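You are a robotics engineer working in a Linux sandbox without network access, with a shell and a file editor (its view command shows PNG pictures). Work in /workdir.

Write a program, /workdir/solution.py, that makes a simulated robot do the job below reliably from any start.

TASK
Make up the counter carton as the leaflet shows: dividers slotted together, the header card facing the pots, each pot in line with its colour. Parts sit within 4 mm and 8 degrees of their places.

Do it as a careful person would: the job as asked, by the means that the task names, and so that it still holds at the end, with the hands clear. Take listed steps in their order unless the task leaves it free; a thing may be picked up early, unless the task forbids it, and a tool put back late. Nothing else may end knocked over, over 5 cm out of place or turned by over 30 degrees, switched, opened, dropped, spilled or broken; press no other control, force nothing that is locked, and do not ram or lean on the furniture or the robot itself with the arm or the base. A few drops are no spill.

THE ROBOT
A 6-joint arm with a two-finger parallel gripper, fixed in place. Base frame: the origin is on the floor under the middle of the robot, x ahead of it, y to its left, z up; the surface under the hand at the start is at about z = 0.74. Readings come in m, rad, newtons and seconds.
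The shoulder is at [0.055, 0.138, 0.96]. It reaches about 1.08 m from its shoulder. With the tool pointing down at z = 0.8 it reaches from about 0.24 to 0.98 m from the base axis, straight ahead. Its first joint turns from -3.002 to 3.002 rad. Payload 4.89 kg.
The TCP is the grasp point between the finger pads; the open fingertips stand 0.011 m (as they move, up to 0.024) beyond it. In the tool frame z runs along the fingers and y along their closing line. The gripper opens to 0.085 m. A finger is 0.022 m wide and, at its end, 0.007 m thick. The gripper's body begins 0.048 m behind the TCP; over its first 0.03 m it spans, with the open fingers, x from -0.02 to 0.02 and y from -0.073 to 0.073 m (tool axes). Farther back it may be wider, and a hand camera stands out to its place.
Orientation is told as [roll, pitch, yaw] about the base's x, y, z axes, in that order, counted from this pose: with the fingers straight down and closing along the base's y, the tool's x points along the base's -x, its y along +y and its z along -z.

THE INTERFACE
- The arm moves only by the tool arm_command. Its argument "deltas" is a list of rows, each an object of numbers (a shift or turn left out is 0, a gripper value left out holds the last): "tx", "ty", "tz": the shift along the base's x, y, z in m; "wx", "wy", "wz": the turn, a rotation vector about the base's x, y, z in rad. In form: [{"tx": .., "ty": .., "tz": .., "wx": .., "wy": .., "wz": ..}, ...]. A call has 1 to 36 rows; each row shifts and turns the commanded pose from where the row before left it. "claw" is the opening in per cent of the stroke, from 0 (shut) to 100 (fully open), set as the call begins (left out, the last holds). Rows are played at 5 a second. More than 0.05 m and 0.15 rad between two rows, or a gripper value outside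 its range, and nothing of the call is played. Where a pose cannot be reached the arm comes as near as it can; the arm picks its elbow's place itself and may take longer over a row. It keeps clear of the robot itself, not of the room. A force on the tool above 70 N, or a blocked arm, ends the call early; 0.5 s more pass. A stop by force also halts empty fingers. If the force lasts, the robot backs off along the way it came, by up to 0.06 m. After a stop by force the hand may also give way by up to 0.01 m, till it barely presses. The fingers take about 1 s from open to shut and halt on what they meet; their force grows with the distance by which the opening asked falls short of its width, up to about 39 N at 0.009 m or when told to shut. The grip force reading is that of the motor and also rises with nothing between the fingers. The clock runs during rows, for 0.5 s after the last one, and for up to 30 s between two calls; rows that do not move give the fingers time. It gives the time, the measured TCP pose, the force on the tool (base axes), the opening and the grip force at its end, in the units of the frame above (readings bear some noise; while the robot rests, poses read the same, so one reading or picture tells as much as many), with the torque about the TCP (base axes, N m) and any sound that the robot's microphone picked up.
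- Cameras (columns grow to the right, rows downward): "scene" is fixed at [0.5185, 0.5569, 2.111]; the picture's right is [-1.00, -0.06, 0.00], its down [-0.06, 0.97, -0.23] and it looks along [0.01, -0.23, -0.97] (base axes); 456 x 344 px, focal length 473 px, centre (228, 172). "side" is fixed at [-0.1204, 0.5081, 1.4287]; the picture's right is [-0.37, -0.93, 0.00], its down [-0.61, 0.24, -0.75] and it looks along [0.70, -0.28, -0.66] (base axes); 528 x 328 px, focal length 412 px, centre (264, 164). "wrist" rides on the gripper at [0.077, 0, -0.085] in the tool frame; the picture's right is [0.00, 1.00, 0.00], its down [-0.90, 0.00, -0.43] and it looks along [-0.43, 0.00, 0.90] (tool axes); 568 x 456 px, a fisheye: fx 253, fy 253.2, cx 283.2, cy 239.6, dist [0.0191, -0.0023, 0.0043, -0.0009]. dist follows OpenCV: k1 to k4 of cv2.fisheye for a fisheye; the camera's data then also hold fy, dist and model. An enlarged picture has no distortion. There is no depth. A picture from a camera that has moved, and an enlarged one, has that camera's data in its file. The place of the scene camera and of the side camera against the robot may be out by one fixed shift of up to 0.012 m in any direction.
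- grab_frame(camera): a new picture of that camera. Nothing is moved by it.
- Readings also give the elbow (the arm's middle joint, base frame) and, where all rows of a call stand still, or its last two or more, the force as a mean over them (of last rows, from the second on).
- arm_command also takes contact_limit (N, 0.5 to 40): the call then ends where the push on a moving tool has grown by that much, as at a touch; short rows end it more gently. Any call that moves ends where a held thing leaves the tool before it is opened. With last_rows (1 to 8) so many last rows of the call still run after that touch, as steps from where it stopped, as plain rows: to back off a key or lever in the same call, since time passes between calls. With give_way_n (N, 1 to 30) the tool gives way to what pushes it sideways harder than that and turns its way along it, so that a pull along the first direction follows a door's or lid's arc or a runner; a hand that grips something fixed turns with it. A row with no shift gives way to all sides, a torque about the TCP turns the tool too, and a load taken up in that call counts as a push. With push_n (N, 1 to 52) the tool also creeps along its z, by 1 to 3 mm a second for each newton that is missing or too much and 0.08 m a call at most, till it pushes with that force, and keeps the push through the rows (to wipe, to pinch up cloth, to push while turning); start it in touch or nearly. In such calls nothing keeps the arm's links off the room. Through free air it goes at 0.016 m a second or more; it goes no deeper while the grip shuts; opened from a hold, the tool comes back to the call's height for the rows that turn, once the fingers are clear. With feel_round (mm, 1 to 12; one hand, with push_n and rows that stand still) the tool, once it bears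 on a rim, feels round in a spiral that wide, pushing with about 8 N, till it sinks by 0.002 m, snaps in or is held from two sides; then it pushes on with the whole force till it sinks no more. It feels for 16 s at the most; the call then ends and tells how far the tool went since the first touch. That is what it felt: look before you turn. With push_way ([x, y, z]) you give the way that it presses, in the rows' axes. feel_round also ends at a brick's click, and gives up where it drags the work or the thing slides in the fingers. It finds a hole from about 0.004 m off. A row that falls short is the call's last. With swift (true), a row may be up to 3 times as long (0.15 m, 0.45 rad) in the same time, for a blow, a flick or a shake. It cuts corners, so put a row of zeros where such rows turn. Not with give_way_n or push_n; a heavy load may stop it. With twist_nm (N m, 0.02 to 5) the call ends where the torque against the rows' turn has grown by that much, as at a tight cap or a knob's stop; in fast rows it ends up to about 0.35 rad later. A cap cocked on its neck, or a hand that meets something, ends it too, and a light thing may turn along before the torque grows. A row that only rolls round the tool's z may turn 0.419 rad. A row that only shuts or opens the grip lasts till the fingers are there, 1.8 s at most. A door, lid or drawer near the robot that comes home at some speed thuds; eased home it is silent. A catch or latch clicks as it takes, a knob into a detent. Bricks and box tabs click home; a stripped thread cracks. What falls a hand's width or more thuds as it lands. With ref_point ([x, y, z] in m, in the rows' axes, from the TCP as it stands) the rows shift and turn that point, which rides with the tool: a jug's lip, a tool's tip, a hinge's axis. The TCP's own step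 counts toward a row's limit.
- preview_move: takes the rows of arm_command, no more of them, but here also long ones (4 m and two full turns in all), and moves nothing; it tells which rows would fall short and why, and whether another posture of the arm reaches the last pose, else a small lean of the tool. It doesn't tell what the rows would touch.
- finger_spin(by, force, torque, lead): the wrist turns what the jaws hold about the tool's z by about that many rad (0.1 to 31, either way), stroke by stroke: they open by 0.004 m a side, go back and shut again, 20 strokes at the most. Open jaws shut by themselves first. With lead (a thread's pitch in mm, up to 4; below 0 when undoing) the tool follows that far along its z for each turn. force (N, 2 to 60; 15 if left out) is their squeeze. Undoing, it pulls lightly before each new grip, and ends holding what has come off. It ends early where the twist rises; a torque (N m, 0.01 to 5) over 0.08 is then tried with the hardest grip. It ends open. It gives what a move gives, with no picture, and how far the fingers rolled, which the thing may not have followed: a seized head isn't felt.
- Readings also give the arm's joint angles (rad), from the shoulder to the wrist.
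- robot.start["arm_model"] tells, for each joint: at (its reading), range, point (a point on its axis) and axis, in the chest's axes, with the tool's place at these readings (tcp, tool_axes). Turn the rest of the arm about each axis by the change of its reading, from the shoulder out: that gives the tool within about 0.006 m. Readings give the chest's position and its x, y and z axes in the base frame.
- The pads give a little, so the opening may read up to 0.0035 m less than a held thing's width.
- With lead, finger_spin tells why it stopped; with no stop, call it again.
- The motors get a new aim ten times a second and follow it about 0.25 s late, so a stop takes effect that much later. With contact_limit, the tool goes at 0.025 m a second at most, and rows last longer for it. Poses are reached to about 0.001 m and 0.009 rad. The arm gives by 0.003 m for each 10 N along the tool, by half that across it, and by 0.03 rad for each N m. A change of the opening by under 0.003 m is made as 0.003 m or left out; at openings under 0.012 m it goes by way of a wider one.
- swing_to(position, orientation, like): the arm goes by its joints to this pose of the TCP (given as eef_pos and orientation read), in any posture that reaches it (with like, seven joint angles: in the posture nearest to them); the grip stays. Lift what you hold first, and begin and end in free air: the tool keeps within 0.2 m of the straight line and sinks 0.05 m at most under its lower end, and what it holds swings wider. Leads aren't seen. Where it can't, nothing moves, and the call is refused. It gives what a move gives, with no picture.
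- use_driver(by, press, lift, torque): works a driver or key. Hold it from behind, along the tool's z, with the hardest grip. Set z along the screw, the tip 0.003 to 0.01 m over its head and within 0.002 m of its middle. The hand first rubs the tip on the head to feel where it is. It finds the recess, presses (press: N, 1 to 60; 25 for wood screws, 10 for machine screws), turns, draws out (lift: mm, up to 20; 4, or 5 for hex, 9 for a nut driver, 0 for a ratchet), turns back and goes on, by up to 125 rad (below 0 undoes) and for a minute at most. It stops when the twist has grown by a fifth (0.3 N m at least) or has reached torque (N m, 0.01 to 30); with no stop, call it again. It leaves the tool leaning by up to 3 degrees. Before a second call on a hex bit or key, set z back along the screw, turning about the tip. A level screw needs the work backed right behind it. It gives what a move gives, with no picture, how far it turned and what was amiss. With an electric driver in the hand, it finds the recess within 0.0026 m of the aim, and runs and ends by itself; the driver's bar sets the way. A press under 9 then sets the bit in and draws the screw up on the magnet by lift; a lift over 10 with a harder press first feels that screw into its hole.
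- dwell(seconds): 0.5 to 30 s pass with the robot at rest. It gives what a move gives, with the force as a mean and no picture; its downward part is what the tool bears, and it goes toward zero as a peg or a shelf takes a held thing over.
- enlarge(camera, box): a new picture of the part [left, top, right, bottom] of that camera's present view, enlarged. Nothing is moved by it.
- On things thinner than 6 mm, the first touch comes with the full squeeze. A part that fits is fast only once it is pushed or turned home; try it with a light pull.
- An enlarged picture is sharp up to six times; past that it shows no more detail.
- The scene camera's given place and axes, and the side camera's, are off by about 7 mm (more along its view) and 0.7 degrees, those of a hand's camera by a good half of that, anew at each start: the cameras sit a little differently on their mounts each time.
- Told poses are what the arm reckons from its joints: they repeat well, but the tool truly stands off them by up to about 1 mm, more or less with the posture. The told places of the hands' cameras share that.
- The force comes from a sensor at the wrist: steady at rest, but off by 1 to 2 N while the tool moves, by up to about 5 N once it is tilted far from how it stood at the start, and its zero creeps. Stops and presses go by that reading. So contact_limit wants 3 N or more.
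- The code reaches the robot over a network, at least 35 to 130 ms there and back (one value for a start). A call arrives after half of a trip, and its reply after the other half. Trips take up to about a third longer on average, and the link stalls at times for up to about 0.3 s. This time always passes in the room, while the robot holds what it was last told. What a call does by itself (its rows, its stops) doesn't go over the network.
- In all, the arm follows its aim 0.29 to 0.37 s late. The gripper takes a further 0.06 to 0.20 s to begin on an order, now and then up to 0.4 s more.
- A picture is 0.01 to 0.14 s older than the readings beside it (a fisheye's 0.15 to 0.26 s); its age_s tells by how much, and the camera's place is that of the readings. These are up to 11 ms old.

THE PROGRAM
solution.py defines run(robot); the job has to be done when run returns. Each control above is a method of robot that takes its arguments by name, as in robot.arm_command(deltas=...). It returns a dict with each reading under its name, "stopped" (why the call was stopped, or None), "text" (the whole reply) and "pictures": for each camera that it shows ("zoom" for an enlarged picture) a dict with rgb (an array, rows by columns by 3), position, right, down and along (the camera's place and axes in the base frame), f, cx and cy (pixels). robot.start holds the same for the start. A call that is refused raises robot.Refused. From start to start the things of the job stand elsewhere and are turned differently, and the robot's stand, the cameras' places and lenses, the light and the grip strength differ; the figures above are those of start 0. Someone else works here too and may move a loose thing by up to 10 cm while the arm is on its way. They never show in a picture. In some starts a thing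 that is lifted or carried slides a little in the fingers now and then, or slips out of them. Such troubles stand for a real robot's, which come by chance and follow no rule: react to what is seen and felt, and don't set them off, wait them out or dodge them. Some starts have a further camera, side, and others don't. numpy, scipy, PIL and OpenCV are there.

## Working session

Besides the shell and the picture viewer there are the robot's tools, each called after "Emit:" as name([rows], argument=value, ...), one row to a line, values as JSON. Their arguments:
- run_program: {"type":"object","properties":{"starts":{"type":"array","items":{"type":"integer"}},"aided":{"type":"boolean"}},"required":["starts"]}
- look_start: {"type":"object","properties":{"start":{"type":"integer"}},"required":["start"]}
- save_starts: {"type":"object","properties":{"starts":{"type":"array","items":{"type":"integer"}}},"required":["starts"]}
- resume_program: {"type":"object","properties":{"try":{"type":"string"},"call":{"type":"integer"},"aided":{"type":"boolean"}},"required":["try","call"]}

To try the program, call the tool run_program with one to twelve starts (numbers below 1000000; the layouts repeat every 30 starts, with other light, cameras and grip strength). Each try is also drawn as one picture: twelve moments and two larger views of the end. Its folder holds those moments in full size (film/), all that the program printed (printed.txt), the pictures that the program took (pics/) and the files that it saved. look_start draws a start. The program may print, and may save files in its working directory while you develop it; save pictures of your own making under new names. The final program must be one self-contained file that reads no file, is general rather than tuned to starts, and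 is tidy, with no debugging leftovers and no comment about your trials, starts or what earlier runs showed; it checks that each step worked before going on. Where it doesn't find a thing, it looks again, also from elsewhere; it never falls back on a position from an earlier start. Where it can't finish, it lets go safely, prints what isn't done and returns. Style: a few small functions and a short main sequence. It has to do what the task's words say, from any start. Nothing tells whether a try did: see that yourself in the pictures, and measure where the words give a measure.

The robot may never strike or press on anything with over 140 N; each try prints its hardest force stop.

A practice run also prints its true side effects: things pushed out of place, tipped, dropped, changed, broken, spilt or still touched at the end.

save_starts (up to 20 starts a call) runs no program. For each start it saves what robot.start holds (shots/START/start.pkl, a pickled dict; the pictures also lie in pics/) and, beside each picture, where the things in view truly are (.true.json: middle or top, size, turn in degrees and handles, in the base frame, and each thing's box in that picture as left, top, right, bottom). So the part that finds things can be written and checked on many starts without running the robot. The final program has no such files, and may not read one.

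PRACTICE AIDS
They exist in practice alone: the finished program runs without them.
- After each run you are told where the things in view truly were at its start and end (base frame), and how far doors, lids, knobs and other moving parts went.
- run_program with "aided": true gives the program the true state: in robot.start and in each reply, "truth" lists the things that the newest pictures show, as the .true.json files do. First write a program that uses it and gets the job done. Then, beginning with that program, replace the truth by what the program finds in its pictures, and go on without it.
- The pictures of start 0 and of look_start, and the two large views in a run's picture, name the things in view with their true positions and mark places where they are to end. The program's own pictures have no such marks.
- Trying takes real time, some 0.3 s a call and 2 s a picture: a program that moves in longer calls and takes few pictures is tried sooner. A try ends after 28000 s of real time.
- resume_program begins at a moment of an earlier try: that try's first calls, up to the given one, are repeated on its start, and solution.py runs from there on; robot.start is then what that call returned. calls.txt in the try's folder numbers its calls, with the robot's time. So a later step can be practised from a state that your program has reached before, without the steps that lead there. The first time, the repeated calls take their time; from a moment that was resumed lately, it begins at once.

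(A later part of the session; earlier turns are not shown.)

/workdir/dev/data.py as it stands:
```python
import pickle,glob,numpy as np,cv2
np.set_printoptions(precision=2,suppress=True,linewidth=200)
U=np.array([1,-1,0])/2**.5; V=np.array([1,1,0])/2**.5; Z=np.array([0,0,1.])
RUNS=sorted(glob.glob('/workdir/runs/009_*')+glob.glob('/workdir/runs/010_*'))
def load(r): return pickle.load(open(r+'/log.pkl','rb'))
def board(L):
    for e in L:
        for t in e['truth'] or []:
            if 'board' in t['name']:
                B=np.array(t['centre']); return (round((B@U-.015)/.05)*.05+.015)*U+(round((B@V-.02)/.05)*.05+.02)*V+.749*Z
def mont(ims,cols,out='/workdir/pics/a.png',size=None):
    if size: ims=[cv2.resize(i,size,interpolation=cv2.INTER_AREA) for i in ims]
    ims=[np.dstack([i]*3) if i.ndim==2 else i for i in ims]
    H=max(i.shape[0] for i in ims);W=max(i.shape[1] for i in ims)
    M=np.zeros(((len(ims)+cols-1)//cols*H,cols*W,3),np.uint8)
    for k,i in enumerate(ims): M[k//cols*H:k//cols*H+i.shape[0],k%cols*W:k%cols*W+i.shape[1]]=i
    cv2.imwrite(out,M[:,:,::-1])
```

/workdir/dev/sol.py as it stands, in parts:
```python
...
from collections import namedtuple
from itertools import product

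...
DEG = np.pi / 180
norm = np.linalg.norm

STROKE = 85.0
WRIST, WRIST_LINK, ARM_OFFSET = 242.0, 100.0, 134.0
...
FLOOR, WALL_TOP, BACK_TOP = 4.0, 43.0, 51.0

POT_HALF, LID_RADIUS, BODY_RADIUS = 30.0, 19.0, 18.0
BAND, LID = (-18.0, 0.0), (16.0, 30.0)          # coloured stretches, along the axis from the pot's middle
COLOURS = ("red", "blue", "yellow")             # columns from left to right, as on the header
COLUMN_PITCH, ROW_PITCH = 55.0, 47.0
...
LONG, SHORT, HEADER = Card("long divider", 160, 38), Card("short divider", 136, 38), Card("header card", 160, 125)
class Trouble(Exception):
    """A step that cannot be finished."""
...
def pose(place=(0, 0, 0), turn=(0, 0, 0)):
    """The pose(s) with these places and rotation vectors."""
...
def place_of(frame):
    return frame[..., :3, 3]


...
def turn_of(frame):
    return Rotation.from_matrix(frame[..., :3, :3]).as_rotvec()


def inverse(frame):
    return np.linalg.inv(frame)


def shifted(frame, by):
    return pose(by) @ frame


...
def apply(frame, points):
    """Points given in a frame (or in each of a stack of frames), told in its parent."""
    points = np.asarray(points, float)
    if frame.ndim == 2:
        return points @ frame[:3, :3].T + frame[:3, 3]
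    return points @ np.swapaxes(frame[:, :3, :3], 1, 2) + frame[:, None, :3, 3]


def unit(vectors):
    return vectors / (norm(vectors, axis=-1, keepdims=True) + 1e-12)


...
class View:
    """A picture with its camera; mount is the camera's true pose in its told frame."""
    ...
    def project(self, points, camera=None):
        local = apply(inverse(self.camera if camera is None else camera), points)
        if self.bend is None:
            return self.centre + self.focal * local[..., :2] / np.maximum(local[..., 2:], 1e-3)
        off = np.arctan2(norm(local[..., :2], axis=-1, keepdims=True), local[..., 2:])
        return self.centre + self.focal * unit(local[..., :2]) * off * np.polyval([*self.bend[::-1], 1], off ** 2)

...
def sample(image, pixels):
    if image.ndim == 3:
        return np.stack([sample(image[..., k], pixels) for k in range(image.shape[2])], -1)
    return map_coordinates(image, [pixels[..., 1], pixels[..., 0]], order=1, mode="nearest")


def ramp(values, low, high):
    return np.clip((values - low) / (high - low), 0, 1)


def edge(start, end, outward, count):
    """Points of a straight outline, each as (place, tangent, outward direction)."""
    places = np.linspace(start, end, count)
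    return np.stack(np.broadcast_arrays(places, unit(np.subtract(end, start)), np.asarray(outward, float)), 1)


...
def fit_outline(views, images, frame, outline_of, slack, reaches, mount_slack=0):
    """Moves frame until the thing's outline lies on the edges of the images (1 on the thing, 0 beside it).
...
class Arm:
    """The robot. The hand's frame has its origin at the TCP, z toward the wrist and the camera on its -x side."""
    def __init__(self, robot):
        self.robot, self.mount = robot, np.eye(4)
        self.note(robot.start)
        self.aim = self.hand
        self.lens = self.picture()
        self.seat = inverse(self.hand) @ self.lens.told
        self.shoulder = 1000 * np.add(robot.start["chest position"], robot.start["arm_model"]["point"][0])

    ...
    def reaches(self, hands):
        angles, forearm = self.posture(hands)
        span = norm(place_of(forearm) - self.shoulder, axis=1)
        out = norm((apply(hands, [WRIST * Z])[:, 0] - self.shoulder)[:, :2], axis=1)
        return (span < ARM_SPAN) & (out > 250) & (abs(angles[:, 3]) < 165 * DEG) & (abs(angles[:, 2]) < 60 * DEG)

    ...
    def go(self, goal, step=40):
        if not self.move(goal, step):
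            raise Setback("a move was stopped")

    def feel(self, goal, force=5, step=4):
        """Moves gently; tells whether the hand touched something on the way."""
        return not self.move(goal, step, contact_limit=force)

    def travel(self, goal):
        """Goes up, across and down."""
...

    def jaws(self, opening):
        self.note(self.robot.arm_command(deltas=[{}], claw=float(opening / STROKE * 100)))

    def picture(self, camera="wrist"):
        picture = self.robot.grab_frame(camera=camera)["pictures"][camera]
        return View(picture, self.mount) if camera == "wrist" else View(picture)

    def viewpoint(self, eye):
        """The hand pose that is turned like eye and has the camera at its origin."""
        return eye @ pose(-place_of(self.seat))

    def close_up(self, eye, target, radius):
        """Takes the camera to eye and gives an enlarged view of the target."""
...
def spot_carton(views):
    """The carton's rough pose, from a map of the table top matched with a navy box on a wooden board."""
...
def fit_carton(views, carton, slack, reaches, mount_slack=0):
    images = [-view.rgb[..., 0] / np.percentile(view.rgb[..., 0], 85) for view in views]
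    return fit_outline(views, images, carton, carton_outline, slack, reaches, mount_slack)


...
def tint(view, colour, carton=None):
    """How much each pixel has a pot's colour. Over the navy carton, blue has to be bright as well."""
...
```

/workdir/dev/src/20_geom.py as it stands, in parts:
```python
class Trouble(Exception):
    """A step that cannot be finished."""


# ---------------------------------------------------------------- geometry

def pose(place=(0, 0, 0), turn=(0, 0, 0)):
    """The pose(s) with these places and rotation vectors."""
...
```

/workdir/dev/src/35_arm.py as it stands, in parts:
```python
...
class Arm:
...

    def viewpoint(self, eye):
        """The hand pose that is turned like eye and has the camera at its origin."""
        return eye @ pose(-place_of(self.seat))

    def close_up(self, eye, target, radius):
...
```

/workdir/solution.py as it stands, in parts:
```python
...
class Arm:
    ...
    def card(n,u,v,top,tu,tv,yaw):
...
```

View /workdir/pics/a.png

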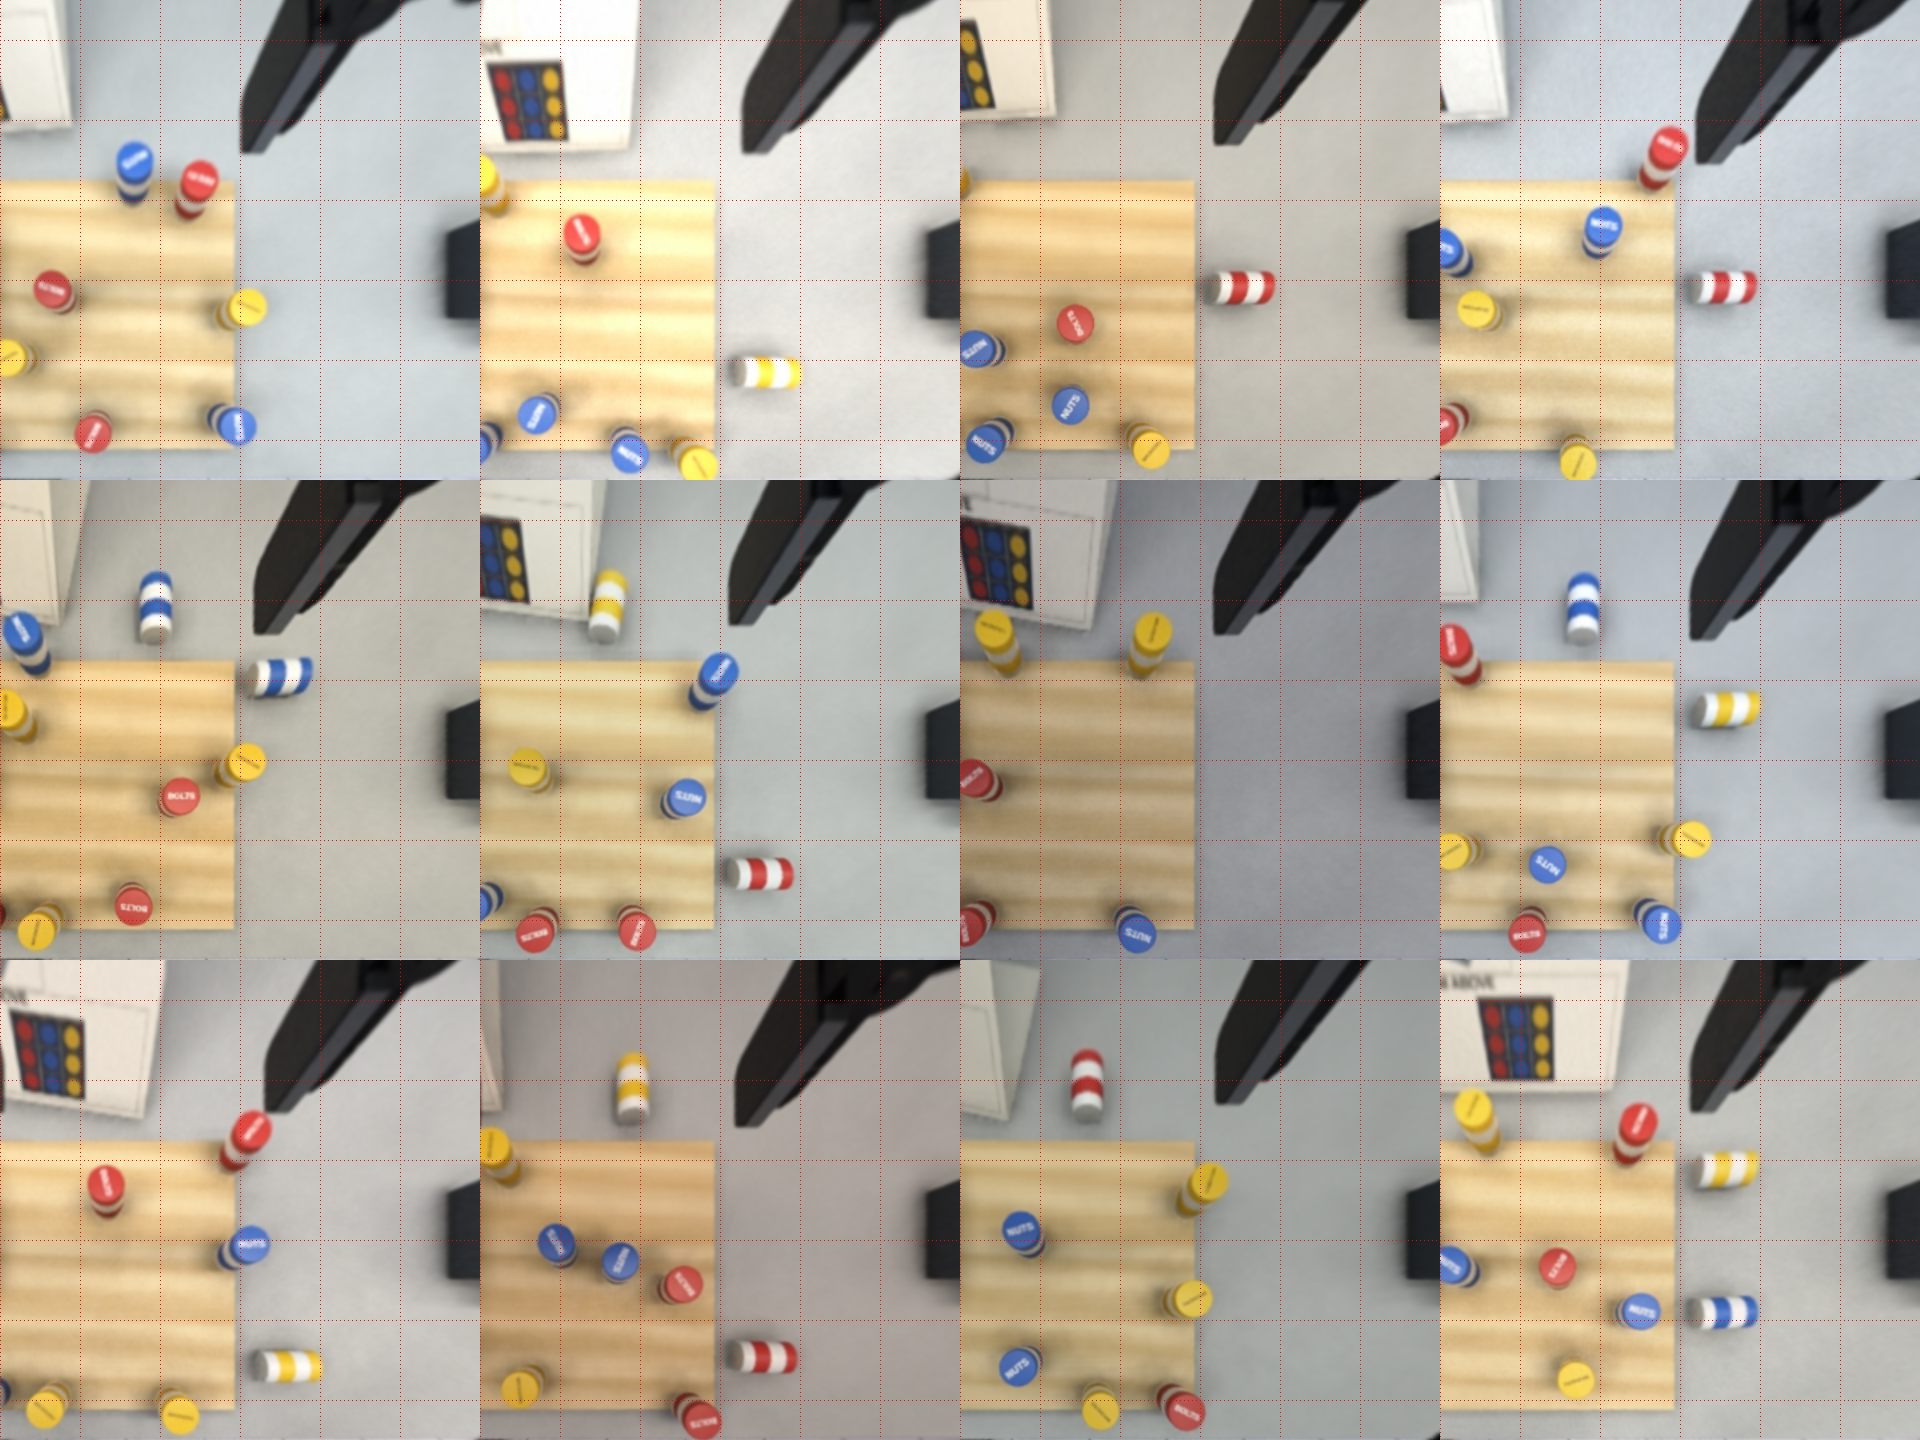

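```bash
cd /workdir/dev && python - <<'E'
s=open('src/40_carton.py').read()
s+='''def calibrate(arm):
    """Finds the carton, and learns from views all round it how the hand's camera sits on its mount."""
    for place in (place_of(arm.hand), (500, 300, 1150), (600, -100, 1150), (300, 500, 1150)):
        arm.travel(pose(place))
        carton = spot_carton([arm.picture(camera) for camera in arm.robot.start["pictures"]])
        if carton is None:
            continue
        view = arm.close_up(carton @ pose(300 * Z), place_of(carton), 170)
        carton, _, share = fit_carton([view], carton, (40, 40, 10, 0, 0, 0.1), (35, 20, 10, 5, 2))
        if share < 0.4:
            continue
        eyes = [pose((45 * x, 40 * y, 250), yaw * DEG * Z) for x, y, yaw in
                ((1, 1, -80), (-1, -1, -80), (-1, 1, 0), (1, -1, 0), (1, 1, 90), (-1, -1, 90), (0, 0, 180))]
        eyes += [pose(WALL_TOP * Z, 90 * DEG * Z) @ pose(turn=25 * DEG * lean) @ pose(250 * Z) for lean in (X, Y, -X, -Y)]
        views = [arm.close_up(carton @ eye, apply(carton, WALL_TOP * Z), 110) for eye in eyes]
        carton, mount, share = fit_carton(views, carton, (20, 20, 5, 0, 0, 0.1), (15, 8, 3, 1, 1), (5, 5, 5, 0.02, 0.02, 0.02))
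        if share > 0.6:
            arm.mount = mount
            return carton
    raise Trouble("the carton was not found")


def measure_carton(arm, carton, yaw=0.0, height=250):
    """The carton's pose afresh, seen with the hand turned by yaw from it."""
    for reach in (6, 40):
        view = arm.close_up(carton @ pose(height * Z, yaw * Z), apply(carton, WALL_TOP * Z), 95 + reach)
        found, _, share = fit_carton([view], carton, (20, 20, 0, 0, 0, 0.1), (reach, reach / 2, 3, 1, 1))
        if share > 0.6:
            return found
    raise Trouble("the carton is no longer in its place")


'''
open('src/40_carton.py','w').write(s)
E
cat > src/60_cards.py <<'E'
# ---------------------------------------------------------------- cards

def face_outline(card, eye):
    """Top edge and both ends of the face that looks at the eye."""
    x, y, low = card.length / 2, np.copysign(CARD_THICK / 2, eye[1]), 10 - card.height
    return np.concatenate([edge((4 - x, y, 0), (x - 4, y, 0), Z, 20),
                           edge((-x, y, -5), (-x, y, low), -X, 20), edge((x, y, -5), (x, y, low), X, 20)])


def top_outline(card, _):
    """Both sides of the top edge."""
    x, y = card.length / 2 - 4, CARD_THICK / 2
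    return np.concatenate([edge((-x, side * y, 0), (x, side * y, 0), side * Y, 40) for side in (-1, 1)])


def darkness(view):
    return -np.log(view.rgb[..., 0] + 60)


def spot_card(view, carton, card):
    """The rough pose of the nearest such card that stands to the left of the carton, or None."""
    x, y = np.mgrid[-420:-100:1.5, -130:130:2.5].reshape(2, -1)
    frames = carton @ pose(np.stack([x, y, 0 * x + card.height], 1), 90 * DEG * Z)
    outline, image = face_outline(card, -Y)[::2], darkness(view)
    inside, outside = (sample(image, view.project(apply(frames, outline[:, 0] + by * outline[:, 2]))) for by in (-3, 3))
    scores = ramp(inside - outside, 0.02, 0.2).reshape(len(frames), 3, -1).mean(2).min(1)
    good = scores > max(0.4, 0.7 * scores.max())
    if good.any():
        return frames[np.argmax(scores * (x > x[good].max() - 15))]


def find_card(arm, carton, card):
    for eye in ((-70, -25, 330), (-150, 30, 380), (-100, -80, 280)):
        frame = spot_card(arm.close_up(carton @ pose(eye, 90 * DEG * Z), apply(carton, (-250, 0, 60)), 200), carton, card)
        if frame is not None:
            views = [arm.close_up(frame @ pose((0, side, 215)), apply(frame, -20 * Z), 105) for side in (-70, 70)]
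            frame, _, share = fit_outline(views, [darkness(view) for view in views], frame,
                                          partial(face_outline, card), (5, 5, 2, 0.02, 0, 0.05), (4, 2, 1, 1))
            if share > 0.6:
                return frame
    raise Trouble(f"no {card.name} stands in the rack")


def grip_card(arm, frame):
    """Grips the card by its top edge and gives its pose in the hand."""
    level = pose(place_of(frame), turn_of(frame) * Z)
    arm.jaws(17)
    arm.travel(level @ pose(36 * Z))
    if arm.feel(level @ pose(CARD_GRIP * Z), 6):
        raise Setback("the fingers met something beside a card")
    along, _, down = place_of(inverse(arm.hand) @ frame)
    arm.jaws(0)
    if not arm.holds(CARD_THICK):
        raise Setback("the fingers missed a card")
    return pose((along, 0, down))


def line_up(arm, goal, held, card):
    """Comes at goal from other sides until the card's lower corners are where they should be."""
    corners = apply(held, [(side * card.length / 2, 0, -card.height) for side in (-1, 1)])
    for allowed in np.arange(0.4, 1.0, 0.04):
        arm.go(goal)
        if np.abs(apply(inverse(goal) @ arm.hand, corners) - corners)[:, :2].max() < allowed:
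            return
        arm.go(goal @ pose(RANDOM.uniform(-2, 2, 3) + 2 * Z, RANDOM.uniform(-0.02, 0.02, 3)))
    arm.go(goal)


def insert_card(arm, card, held, seat, depth):
    """Feels the held card into a slot of that depth and presses it home; tells whether it went in."""
    arm.travel(seat @ pose((depth + 25) * Z) @ inverse(held))
    for along, across in ((0, 0), (1.3, 0), (-1.3, 0), (0, 1), (0, -1), (2.6, 0), (-2.6, 0)):
        home = seat @ pose((along, across, 0)) @ inverse(held)
        line_up(arm, home @ pose((depth + 18) * Z), held, card)
        arm.feel(home @ pose(-3 * Z), 5, 3)
        if arm.hand[2, 3] - home[2, 3] < depth - 8:
            return True
        arm.go(home @ pose((depth + 18) * Z))
    return False


def let_go(arm, opening):
    arm.jaws(opening)
    arm.go(arm.aim @ pose(45 * Z), 15)


def card_seated(arm, card, seat):
    sides = (-50, 50) if card is not HEADER else (-110, -60)
    views = [arm.close_up(seat @ pose((0, side, 215)), apply(seat, -20 * Z), 105) for side in sides]
    outline, sign = (face_outline, 1) if card is HEADER else (top_outline, -1)
    found, _, share = fit_outline(views, [sign * darkness(view) for view in views], seat,
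                                  partial(outline, card), (1, 5, 10, 0.02, 0.1, 0.05), (5, 2, 1, 1))
    ends = np.outer((-0.5, 0.5), card.length * X)
    return share > 0.45 and norm(apply(found, ends) - apply(seat, ends), axis=1).max() < 3.5, share, inverse(seat) @ found


def pack_card(arm, carton, card, x, y):
    """Takes a card from the rack to its slot in the carton; gives the carton's pose."""
    yaw = 90 * DEG * (card is SHORT)
    for _ in range(4):
        racked = find_card(arm, carton, card)
        held = grip_card(arm, racked)
        arm.go(arm.aim @ pose(25 * Z), 8)
        arm.go(arm.aim @ pose(70 * Z))
        carton = measure_carton(arm, carton, yaw, max(250, card.height + 185))
        seat = carton @ pose((x, y, FLOOR + card.height), yaw * Z)
        if insert_card(arm, card, held, seat, WALL_TOP - FLOOR):
            let_go(arm, 14)
            card_seated(arm, card, seat)
            return carton
        raise Trouble("x")


def slide_header(arm, carton):
    """Draws the header half out of the rack, where it would be in the hand's way."""
    header = find_card(arm, carton, HEADER)
    grip_card(arm, header)
    foot = apply(inverse(carton) @ header, -HEADER.height * Z)
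    grip = carton @ pose((foot[0], foot[1], HEADER.height + CARD_GRIP + 2), 90 * DEG * Z)
    arm.go(grip)
    arm.feel(grip @ pose(105 * X), 10, 5)
    arm.feel(arm.aim @ pose(-5 * Z), 4, 2)
    let_go(arm, 20)


E
cat > src/90_main.py <<'E'
def run(robot):
    arm = Arm(robot)
    carton = calibrate(arm)
    carton = pack_card(arm, carton, LONG, 0, ROW_PITCH / 2)
    slide_header(arm, carton)
    carton = pack_card(arm, carton, LONG, 0, -ROW_PITCH / 2)
    carton = pack_card(arm, carton, SHORT, COLUMN_PITCH / 2, 0)
    carton = pack_card(arm, carton, SHORT, -COLUMN_PITCH / 2, 0)
    arm.jaws(STROKE)
    for eye in ((-80, -80, 380), (130, 0, 380), (330, -120, 340), (300, 20, 340)):
        goal = arm.viewpoint(carton @ pose(eye, 90 * DEG * Z))
        while not arm.reaches(goal[None])[0]:
            goal = shifted(goal, -10 * unit(place_of(goal) * (1, 1, 0)))
        arm.travel(goal)
        arm.picture()
    carton = pack_card(arm, carton, HEADER, 0, 74)
E
python - <<'E'
s=open('/workdir/dev/src/10_head.py').read()
s=s.replace('from itertools','from functools import partial\nfrom itertools')
s=s.replace('norm = np.linalg.norm\n','norm = np.linalg.norm\nRANDOM = np.random.default_rng(0)\n')
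s=s.replace('''
POT_HALF, LID''','''CARD_THICK, CARD_GRIP = 3.0, 4.0                # a card is gripped with the TCP just over its top edge

POT_HALF, LID''',1)
open('/workdir/dev/src/10_head.py','w').write(s)
s=open('/workdir/dev/src/35_arm.py').read()
s=s.replace('''    def picture(''','''    def holds(self, width):
        return self.asked < width - 2 and abs(self.gap - width) < min(width / 2, 4)

    def picture(''')
s=s.replace('''    def jaws(self, opening):
''','''    def jaws(self, opening):
        self.asked = opening
''').replace("self.robot, self.mount = robot, np.eye(4)","self.robot, self.mount, self.asked = robot, np.eye(4), STROKE")
open('/workdir/dev/src/35_arm.py','w').write(s)
E
cat > build.sh <<'E'
#!/bin/bash
cd /workdir/dev; cat src/*.py > sol.py
if [ "$1" = dev ]; then cat sol.py hook.py > ../solution.py; fi
if [ "$1" = final ]; then cp sol.py ../solution.py; fi
E
./build.sh dev; python -c "import sol"
```

```text
(no output)
```

Emit:
run_program(starts=[26], aided=true)

```text
start 26: the program ran to its end; ended at 33 s after 24 calls; force stops 0; side effects: none; picture: runs/011_start26/film.png
truly, at the start (base frame, m): long divider middle [0.569, 0.407, 0.768], turned -135.0 degrees; short divider middle [0.605, 0.371, 0.768], turned -135.0 degrees; long divider middle [0.499, 0.477, 0.768], turned -135.0 degrees; short divider middle [0.534, 0.442, 0.768], turned -135.0 degrees; red bolt pot middle [0.871, 0.076, 0.779], turned -168.0 degrees; red bolt pot middle [1.034, 0.122, 0.779], turned -159.0 degrees; red bolt pot middle [0.644, 0.128, 0.779], turned 90.0 degrees; blue nut pot middle [0.899, -0.017, 0.779], turned -61.0 degrees; blue nut pot middle [0.795, 0.156, 0.779], turned -81.0 degrees; blue nut pot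 middle [0.977, -0.094, 0.758], turned -132.0 degrees; yellow washer pot middle [1.097, 0.025, 0.758], turned -132.0 degrees; yellow washer pot middle [0.924, 0.251, 0.779], turned -161.0 degrees; yellow washer pot middle [0.803, -0.019, 0.779], turned 153.0 degrees; header card middle [0.461, 0.515, 0.811], turned 45.0 degrees
truly, at the end (base frame, m): long divider middle [0.569, 0.407, 0.768], turned -135.0 degrees; short divider middle [0.605, 0.371, 0.768], turned -135.0 degrees; long divider middle [0.499, 0.477, 0.768], turned -135.0 degrees; short divider middle [0.534, 0.442, 0.768], turned -135.0 degrees; red bolt pot middle [0.871, 0.076, 0.779], turned -168.0 degrees; red bolt pot middle [1.034, 0.122, 0.779], turned -159.0 degrees; red bolt pot middle [0.644, 0.128, 0.779], turned 90.0 degrees; blue nut pot middle [0.899, -0.017, 0.779], turned -61.0 degrees; blue nut pot middle [0.795, 0.156, 0.779], turned -81.0 degrees; blue nut pot middle [0.977, -0.094, 0.758], turned -132.0 degrees; yellow washer pot middle [1.097, 0.025, 0.758], turned -132.0 degrees; yellow washer pot middle [0.924, 0.251, 0.779], turned -161.0 degrees; yellow washer pot middle [0.803, -0.019, 0.779], turned 153.0 degrees; header card middle [0.461, 0.515, 0.811], turned 45.0 degrees; counter carton middle [0.731, 0.285, 0.774], turned -45.0 degrees; carton leaflet middle [0.998, 0.406, 0.873], turned -45.0 degrees
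659, in run
    carton = calibrate(arm)
  File "solution.py", line 714, in g
    try: r=f(*a,**k)
           ~^^^^^^^^
  File "solution.py", line 390, in calibrate
    views = [arm.close_up(carton @ eye, apply(carton, WALL_TOP * Z), 110) for eye in eyes]
             ~~~~~~~~~~~~^^^^^^^^^^^^^^^^^^^^^^^^^^^^^^^^^^^^^^^^^^^^^^^^
  File "solution.py", line 315, in close_up
    self.travel(self.viewpoint(eye))
    ~~~~~~~~~~~^^^^^^^^^^^^^^^^^^^^^
  File "solution.py", line 294, in travel
    self.go(at_height(goal, height))
    ~~~~~~~^^^^^^^^^^^^^^^^^^^^^^^^^
  File "solution.py", line 283, in go
    raise Setback("a move was stopped")
          ^^^^^^^
NameError: name 'Setback' is not defined
```

```bash
cd /workdir/dev && cat ../runs/011_start26/log.txt | head -20; tail -3 ../runs/011_start26/calls.txt | cut -c1-300; grep -n -A3 "class Trouble" src/*; python - <<'E'
s=open('/workdir/dev/src/20_geom.py').read()
s=s.replace('''    """A step that cannot be finished."""
''','''    """A step that cannot be finished."""


class Setback(Trouble):
    """A step that went wrong and is worth another try."""
''')
open('/workdir/dev/src/20_geom.py','w').write(s)
s=open('/workdir/dev/src/35_arm.py').read()
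s=s.replace('''    def viewpoint(self, eye):
        """The hand pose that is turned like eye and has the camera at its origin."""
        return eye @ pose(-place_of(self.seat))
''','''    def take_camera(self, eye):
        """Turns the hand like eye and brings the camera as near to its origin as the arm reaches."""
        hand = eye @ pose(-place_of(self.seat))
        hands = shifted(hand, np.outer(np.linspace(0, 1, 40), (self.hub - place_of(hand)) * (1, 1, 0)))
        self.travel(hands[self.reaches(hands).argmax()])
''').replace("self.travel(self.viewpoint(eye))","self.take_camera(eye)")
s=s.replace("(self.hub - place_of(hand)) * (1, 1, 0)","550 * unit(out) - out").replace('''        hands = shifted(hand, np''','''        out = (place_of(hand) - self.shoulder) * (1, 1, 0)
        hands = shifted(hand, np''')
open('/workdir/dev/src/35_arm.py','w').write(s)
s=open('/workdir/dev/src/90_main.py').read()
a=s.index('        goal = arm.viewp'); b=s.index('        arm.picture()')
s=s[:a]+'        arm.take_camera(carton @ pose(eye, 90 * DEG * Z))\n'+s[b:]
open('/workdir/dev/src/90_main.py','w').write(s)
E
./build.sh dev
```

```text
 #1 pic0 wrist
 > calibrate () #1
   #3 pic1 scene
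   #4 pic2 wrist
   #5 pic3 side
   #7 pic4 zoom
   #9 pic5 zoom
   #11 pic6 zoom
   #13 pic7 zoom
   #15 pic8 zoom
   #17 pic9 zoom
   #19 pic10 zoom
   #21 pic11 zoom
   #23 pic12 zoom
 ! calibrate NameError("name 'Setback' is not defined")
Traceback (most recent call last):
  File "solution.py", line 729, in run
    try: _run(_Proxy(robot))
         ~~~~^^^^^^^^^^^^^^^
  File "solution.py", line 659, in run
22 31.4 s arm_command
23 31.4 s enlarge
24 32.7 s arm_command
src/20_geom.py:3:class Trouble(Exception):
src/20_geom.py-4-    """A step that cannot be finished."""
src/20_geom.py-5-
src/20_geom.py-6-
```

Emit:
run_program(starts=[26], aided=true)

```text
start 26: the program ran to its end; ended at 177 s after 115 calls; force stops 0; side effects: none; picture: runs/012_start26/film.png
truly, at the start (base frame, m): long divider middle [0.569, 0.407, 0.768], turned -135.0 degrees; short divider middle [0.605, 0.371, 0.768], turned -135.0 degrees; long divider middle [0.499, 0.477, 0.768], turned -135.0 degrees; short divider middle [0.534, 0.442, 0.768], turned -135.0 degrees; red bolt pot middle [0.871, 0.076, 0.779], turned -168.0 degrees; red bolt pot middle [1.034, 0.122, 0.779], turned -159.0 degrees; red bolt pot middle [0.644, 0.128, 0.779], turned 90.0 degrees; blue nut pot middle [0.899, -0.017, 0.779], turned -61.0 degrees; blue nut pot middle [0.795, 0.156, 0.779], turned -81.0 degrees; blue nut pot middle [0.977, -0.094, 0.758], turned -132.0 degrees; yellow washer pot middle [1.097, 0.025, 0.758], turned -132.0 degrees; yellow washer pot middle [0.924, 0.251, 0.779], turned -161.0 degrees; yellow washer pot middle [0.803, -0.019, 0.779], turned 153.0 degrees; header card middle [0.461, 0.515, 0.811], turned 45.0 degrees
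truly, at the end (base frame, m): long divider middle [0.745, 0.3, 0.772], turned 135.0 degrees; short divider middle [0.605, 0.371, 0.768], turned -135.0 degrees; long divider middle [0.711, 0.267, 0.772], turned 135.0 degrees; short divider middle [0.621, 0.403, 0.766], turned -135.0 degrees; red bolt pot middle [0.871, 0.076, 0.779], turned -168.0 degrees; red bolt pot middle [1.034, 0.122, 0.779], turned -159.0 degrees; red bolt pot middle [0.644, 0.128, 0.779], turned 90.0 degrees; blue nut pot middle [0.899, -0.017, 0.779], turned -61.0 degrees; blue nut pot middle [0.795, 0.156, 0.779], turned -81.0 degrees; blue nut pot middle [0.977, -0.094, 0.758], turned -132.0 degrees; yellow washer pot middle [1.097, 0.025, 0.758], turned -132.0 degrees; yellow washer pot middle [0.924, 0.251, 0.779], turned -161.0 degrees; yellow washer pot middle [0.803, -0.019, 0.779], turned 153.0 degrees; header card middle [0.535, 0.59, 0.811], turned 45.0 degrees; counter carton middle [0.731, 0.286, 0.774], turned -45.0 degrees; carton kit board middle [0.697, 0.251, 0.754], turned -45.0 degrees
tion.py", line 718, in g
    try: r=f(*a,**k)
           ~^^^^^^^^
  File "solution.py", line 408, in measure_carton
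    view = arm.close_up(carton @ pose(height * Z, yaw * Z), apply(carton, WALL_TOP * Z), 95 + reach)
  File "solution.py", line 322, in close_up
    self.take_camera(eye)
    ~~~~~~~~~~~~~~~~^^^^^
  File "solution.py", line 318, in take_camera
    self.travel(hands[self.reaches(hands).argmax()])
    ~~~~~~~~~~~^^^^^^^^^^^^^^^^^^^^^^^^^^^^^^^^^^^^^
  File "solution.py", line 298, in travel
    self.go(at_height(goal, height))
    ~~~~~~~^^^^^^^^^^^^^^^^^^^^^^^^^
  File "solution.py", line 287, in go
    raise Setback("a move was stopped")
<run_path>.Setback: a move was stopped
```

```bash
cd /workdir; grep -v " pic" runs/012_start26/log.txt | cut -c1-220
```

```text
 > calibrate () #1
 < calibrate <[ 0.4 -0.  -0.1] [0. 0. 0.]> 3.2s
 > pack_card (<[ 0.4 -0.  -0.1] [0. 0. 0.]>, long divider, 0, 23.50) #29
   > find_card (<[ 0.4 -0.  -0.1] [0. 0. 0.]>, long divider) #29
   < find_card <[-199.5  -24.9   37.3] [-0.1 -0.1 90.1]> 0.4s
     true [([-200.4, -24.9, 19.0], -135.0, 0), ([-299.4, -24.9, 19.0], -135.0, 0), ([0.4, 3.4, 25.0], -45.0, 0)]
   > grip_card (<[-199.5  -24.9   37.3] [-0.1 -0.1 90.1]>) #35
     #36 {'claw': 20.0} [-270.5   47.6  168.8] F [0.1, -0.5, 0.2] gap 0.0168 None 
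     #39 {'contact_limit': 6} [-199.6  -25.    41.1] F [0.3, 0.6, 0.4] gap 0.0168 None 
     #40 {'claw': 0.0} [-199.5  -25.1   41.2] F [0.1, -0.1, 0.2] gap 0.0029 None 
   < grip_card <[-314.9 -714.9 -752.8] [ 0.  0. 45.]> 0.0s
   > measure_carton (<[ 0.4 -0.  -0.1] [0. 0. 0.]>, 0.00, 250) #42
   < measure_carton <[ 0.5 -0.2 -0.1] [0.  0.  0.1]> 0.1s
   > insert_card (long divider, <[-314.9 -714.9 -752.8] [ 0.  0. 45.]>, <[ 0.5 23.3 41.9] [0.  0.  0.1]>, 39.00) #45
     #51 {'contact_limit': 5} [ 0.3 23.3 47.6] F [-0.1, -0.2, 1.4] gap 0.0029 stopped in row 21: the force on the tool changed by as much  
   < insert_card True 0.0s
     true [([-0.3, 23.9, 23.0], 135.0, 0), ([-299.4, -24.9, 19.0], -135.0, 0), ([0.4, 3.4, 25.0], -45.0, 0)]
   #52 {'claw': 16.5} [ 0.3 23.3 47.5] F [-0.5, 0.0, 0.7] gap 0.0141 None 
   > card_seated (long divider, <[ 0.5 23.3 41.9] [0.  0.  0.1]>) #53
   < card_seated (True, 0.96, <[-315.1 -714.9 -748.6] [-0.1  0.1 45.1]>) 0.1s
     true [([-0.3, 23.9, 23.0], 135.0, 0), ([-299.4, -24.9, 19.0], -135.0, 0), ([0.4, 3.4, 25.0], -45.0, 0)]
 < pack_card <[ 0.5 -0.2 -0.1] [0.  0.  0.1]> 0.6s
   true [([-0.3, 23.9, 23.0], 135.0, 0), ([-299.4, -24.9, 19.0], -135.0, 0), ([0.4, 3.4, 25.0], -45.0, 0)]
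 > slide_header (<[ 0.5 -0.2 -0.1] [0.  0.  0.1]>) #58
   > find_card (<[ 0.5 -0.2 -0.1] [0.  0.  0.1]>, header card) #58
   < find_card <[-353.4  -24.5  125. ] [-0.5 -0.5 90.1]> 0.5s
     true [([-353.2, -24.9, 62.0], 45.0, 1)]
   > grip_card (<[-353.4  -24.5  125. ] [-0.5 -0.5 90.1]>) #64
     #65 {'claw': 20.0} [-423.8   52.4  255.3] F [-0.2, -0.3, 0.0] gap 0.0168 None 
     #67 {'contact_limit': 6} [-353.3  -24.2  128.8] F [-0.4, -0.2, 0.5] gap 0.0168 None 
     #68 {'claw': 0.0} [-353.   -24.3  128.8] F [0.1, -0.8, 0.5] gap 0.0029 None 
   < grip_card <[-315.2 -715.2 -752.8] [ 0.  0. 45.]> 0.0s
   #70 {'contact_limit': 10} [-352.6   80.6  131.1] F [-0.1, -0.6, 0.2] gap 0.0029 None 
   #71 {'contact_limit': 4} [-352.3   80.6  128.6] F [-0.1, -0.2, 0.5] gap 0.0029 stopped in row 4: the force on the tool changed by as much a 
   #72 {'claw': 23.5} [-352.3   80.6  128.7] F [-0.4, 0.0, 0.2] gap 0.02 None 
 < slide_header None 0.5s
 > pack_card (<[ 0.5 -0.2 -0.1] [0.  0.  0.1]>, long divider, 0, -23.50) #73
   > find_card (<[ 0.5 -0.2 -0.1] [0.  0.  0.1]>, long divider) #73
   < find_card <[-299.3  -24.6   37.8] [ 0.1  0.1 90.1]> 0.4s
     true [([-0.3, 23.9, 23.0], 135.0, 0), ([-299.4, -24.9, 19.0], -135.0, 0), ([0.4, 3.4, 25.0], -45.0, 0)]
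   > grip_card (<[-299.3  -24.6   37.8] [ 0.1  0.1 90.1]>) #79
     #80 {'claw': 20.0} [-368.2   52.6  168.9] F [0.0, -0.6, -0.1] gap 0.0168 None 
     #83 {'contact_limit': 6} [-299.5  -24.4   41.7] F [-0.5, -0.2, 0.3] gap 0.0168 None 
     #84 {'claw': 0.0} [-299.4  -24.4   41.7] F [-0.5, -0.2, 0.1] gap 0.0029 None 
   < grip_card <[-315.2 -715.2 -752.9] [ 0.  0. 45.]> 0.0s
   > measure_carton (<[ 0.5 -0.2 -0.1] [0.  0.  0.1]>, 0.00, 250) #86
   < measure_carton <[ 0.4 -0.3 -0.1] [0.  0.  0.1]> 0.1s
   > insert_card (long divider, <[-315.2 -715.2 -752.9] [ 0.  0. 45.]>, <[  0.4 -23.8  41.9] [0.  0.  0.1]>, 39.00) #89
     #93 {'contact_limit': 5} [  0.5 -23.6  45.8] F [-0.2, 0.1, 1.0] gap 0.0029 stopped in row 22: the force on the tool changed by as much  
   < insert_card True 0.0s
     true [([-0.3, 23.9, 23.0], 135.0, 0), ([-1.0, -23.4, 23.0], 135.0, 0), ([-0.3, 4.1, 25.0], -45.0, 0)]
   #94 {'claw': 16.5} [  0.5 -23.6  45.7] F [-0.2, -0.2, 0.5] gap 0.0141 None 
   > card_seated (long divider, <[  0.4 -23.8  41.9] [0.  0.  0.1]>) #95
   < card_seated (True, 0.95, <[-315.2 -714.8 -748.8] [-0.  -0.  45.2]>) 0.1s
     true [([-0.3, 23.9, 23.0], 135.0, 0), ([-1.0, -23.4, 23.0], 135.0, 0), ([-0.3, 4.1, 25.0], -45.0, 0)]
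 < pack_card <[ 0.4 -0.3 -0.1] [0.  0.  0.1]> 0.7s
   true [([-0.3, 23.9, 23.0], 135.0, 0), ([-1.0, -23.4, 23.0], 135.0, 0), ([-0.3, 4.1, 25.0], -45.0, 0)]
 > pack_card (<[ 0.4 -0.3 -0.1] [0.  0.  0.1]>, short divider, 27.50, 0) #100
   > find_card (<[ 0.4 -0.3 -0.1] [0.  0.  0.1]>, short divider) #100
   < find_card <[-249.4  -24.7   37.6] [-0.  -0.  90.1]> 0.4s
     true [([-149.5, -24.9, 19.0], -135.0, 0), ([-249.9, -24.9, 19.0], -135.0, 0), ([-0.3, 4.1, 25.0], -45.0, 0)]
   > grip_card (<[-249.4  -24.7   37.6] [-0.  -0.  90.1]>) #106
     #107 {'claw': 20.0} [-318.7   49.5  168.7] F [-0.3, -0.5, 0.1] gap 0.0168 None 
     #110 {'contact_limit': 6} [-249.   -24.4   41.1] F [-0.3, 0.2, 0.2] gap 0.0168 None 
     #111 {'claw': 0.0} [-249.1  -24.3   41.1] F [-0.5, 0.2, 0.3] gap 0.0029 None 
   < grip_card <[-315.2 -715.2 -752.5] [ 0.  0. 45.]> 0.0s
   > measure_carton (<[ 0.4 -0.3 -0.1] [0.  0.  0.1]>, 1.57, 250) #113
     #115 {} [-78.7  43.4 164. ] F [-0.1, -0.1, 0.0] gap 0.0 stopped in row 5: the held thing left the tool; the commande ['heard: thud']
   ! measure_carton Setback('a move was stopped')
 ! pack_card Setback('a move was stopped')
Traceback (most recent call last):
  File "solution.py", line 733, in run
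    try: _run(_Proxy(robot))
         ~~~~^^^^^^^^^^^^^^^
  File "solution.py", line 670, in run
    carton = pack_card(arm, carton, SHORT, COLUMN_PITCH / 2, 0)
  File "solution.py", line 718, in g
    try: r=f(*a,**k)
           ~^^^^^^^^
  File "solution.py", line 643, in pack_card
    carton = measure_carton(arm, carton, yaw, max(250, card.height + 185))
  File "solution.py", line 718, in g
    try: r=f(*a,**k)
           ~^^^^^^^^
  File "solution.py", line 408, in measure_carton
    view = arm.close_up(carton @ pose(height * Z, yaw * Z), apply(carton, WALL_TOP * Z), 95 + reach)
  File "solution.py", line 322, in close_up
    self.take_camera(eye)
    ~~~~~~~~~~~~~~~~^^^^^
  File "solution.py", line 318, in take_camera
    self.travel(hands[self.reaches(hands).argmax()])
    ~~~~~~~~~~~^^^^^^^^^^^^^^^^^^^^^^^^^^^^^^^^^^^^^
  File "solution.py", line 298, in travel
    self.go(at_height(goal, height))
    ~~~~~~~^^^^^^^^^^^^^^^^^^^^^^^^^
  File "solution.py", line 287, in go
    raise Setback("a move was stopped")
<run_path>.Setback: a move was stopped

clock 176.6
```

View /workdir/runs/012_start26/film.png

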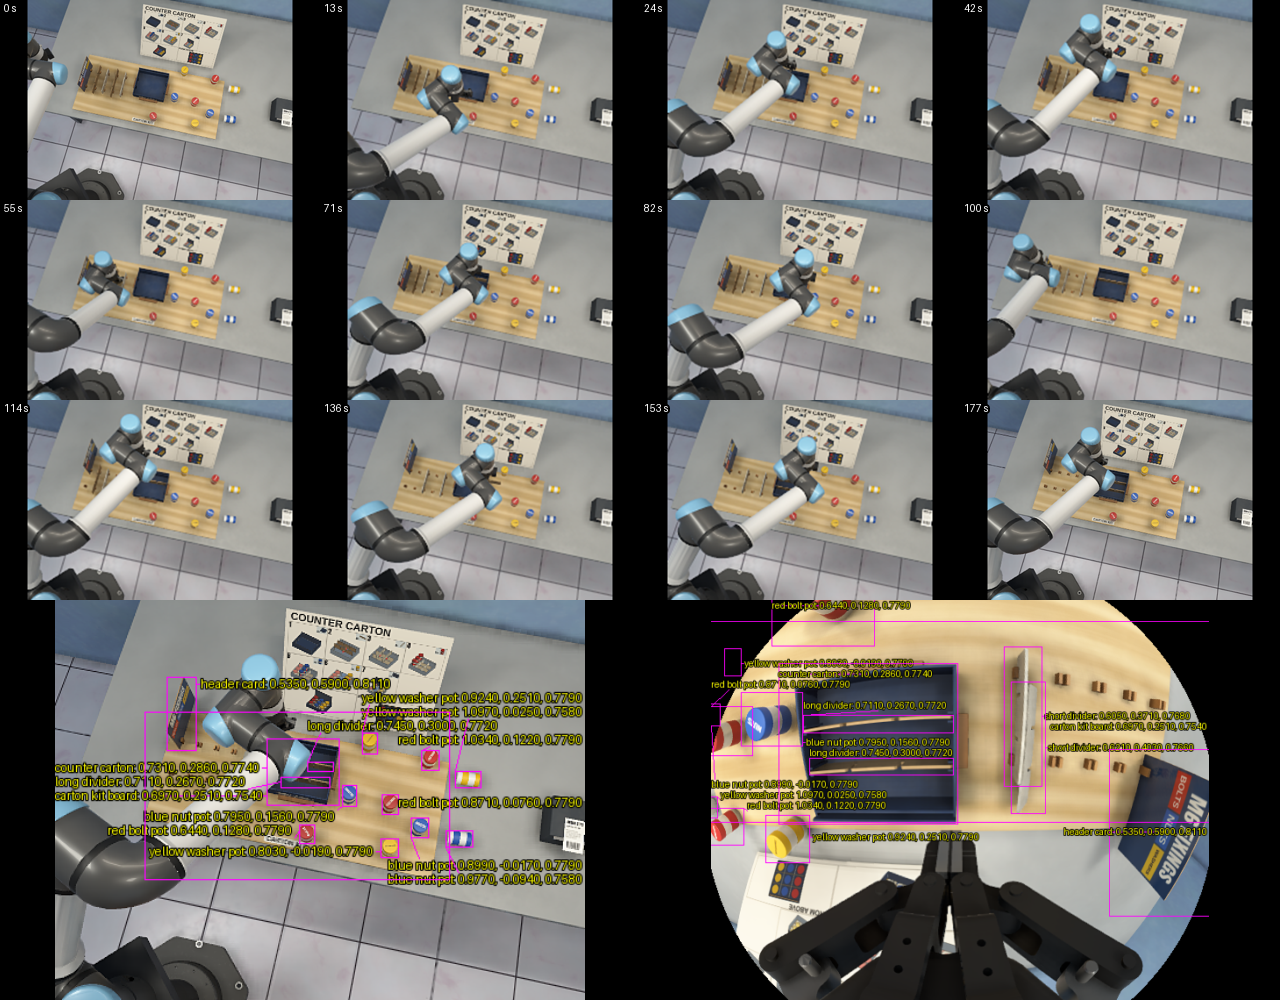

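```bash
cd /workdir; tail -8 runs/012_start26/calls.txt; grep -n -B6 -A3 "left the tool" runs/010_start1006/log.txt | cut -c1-200; grep -c "^POT\|^CARD" runs/0{09,10}_*/log.txt; grep -n "^POT\|^CARD\|left the\|MOVED" runs/010_start1006/log.txt | cut -c1-60; cat dev/sl.py; cd dev; python sl.py
```

```text
108 164.2 s arm_command
109 165.9 s arm_command
110 168.8 s arm_command
111 170.3 s arm_command
112 172.2 s arm_command
113 173.7 s arm_command
114 175.0 s arm_command
115 176.6 s arm_command
111-   STOP 282.2 [-0.5 -0.2  8. ] [1.0, 0.3, 1.0] stopped in row 16: the force on the tool changed by as much as was ask
112-   held 282.2 [ 0. -1. 34.] 1 [0.753, 0.814] 0.0376 29.0
113-grip 283.6 [0.6903, 0.3866, 0.817] [0.0, -0.002, 0.093] F [0.2, 0.0, 0.5] [0.37, 0.07, 0.28] T [-0.02, 0.08, 0.0] gap 0.0436 0.1 None {}
114-RESULT blue (array([-0.7, 91.6, 34. ]), -100.0, 0)
115-POT yellow [ 165.4 -148.2   30. ]
116-grip 305.1 [0.6382, 0.0999, 0.8128] [-0.005, 0.004, -0.003] F [-0.2, -0.2, 0.4] [-0.07, 0.18, 0.53] T [0.05, -0.03, -0.01] gap 0.0372 29.7 None {}
117:   STOP 306.5 [ 0.6  0.1 -0.5] [-0.3, 0.1, -0.5] stopped in row 5: the held thing left the tool; the commanded pose is 
118-   held 306.5 [ -0.   3. 124.] 1 [0.749, 0.81] 0.0304 0.2
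119-   held 309.2 [-41. -69. 125.] 0 [0.749, 0.809] 0.0304 0.0
120-   held 310.6 [-41. -69.  91.] 0 [0.749, 0.809] 0.0304 0.1
runs/009_start1/log.txt:14
runs/009_start2/log.txt:13
runs/009_start3/log.txt:13
runs/009_start4/log.txt:12
runs/010_start1006/log.txt:12
runs/010_start11/log.txt:11
runs/010_start118/log.txt:13
runs/010_start13/log.txt:12
runs/010_start17/log.txt:11
runs/010_start50/log.txt:12
runs/010_start7/log.txt:12
runs/010_start86/log.txt:11
8:CARD long
31:CARD long
47:CARD short
63:CARD short
79:POT red [  96.8 -143.2   30. ]
88:POT red [311.8 -10.3  30. ]
97:POT red [ 264.4 -122.7   30. ]
106:POT blue [150.6 158.   30. ]
115:POT yellow [ 165.4 -148.2   30. ]
117:   STOP 306.5 [ 0.6  0.1 -0.5] [-0.3, 0.1, -0.5] stopped
125:POT yellow [ 163.3 -146.    30. ]
134:POT yellow [133.6  78.8  30. ]
146:CARD header
import sys,re,numpy as np
for f in sys.argv[1:]:
    print('==',f); last=None; fine=[];cur=''
    for l in open(f):
        l=l.rstrip()
        if l.startswith('CARD') or l.startswith('POT') or l.startswith('RESULT'): last=None;cur=l
        if l.startswith('   held'):
            m=re.match(r'\s+held (\S+) \[(.*?)\] (\d+)',l); o=np.array(m[2].split(),float); t=int(m[3])
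            if last is not None and (np.abs(o-last[0]).max()>1.5 or abs(t-last[1])>1): print(cur,'|',last[2],'->',l)
            last=o,t,l
        elif 'fine' in l: fine.append(l.split()[1])
        elif 'EXTRA' in l or 'MOVED' in l or ('STOP' in l and 'force on the tool changed' not in l): print(cur,'|',l)
    print('fine',fine)
```

```bash
cd /workdir/dev && cat > v1.py <<'E'
from data import *
from sol import *
cal=pickle.load(open('cal.pkl','rb')); ims=[]
for r in (RUNS[1],RUNS[6],RUNS[9],RUNS[10]):
    L=load(r); c,m=cal[r]; W=[e for e in L if e['pic'].get('model')]
    for tag,i in (('over',1),('after',-1)):
        e=[e for e in W if e['tag']==tag][i]; v=View(e['pic'],m)
        ims+=[e['pic']['rgb'][:320,40:520],(255*np.dstack([tint(v,k,c) for k in ('red','yellow','blue')])).astype(np.uint8)[:320,40:520]]
mont(ims,4)
E
python v1.py
```

```text
(no output)
```

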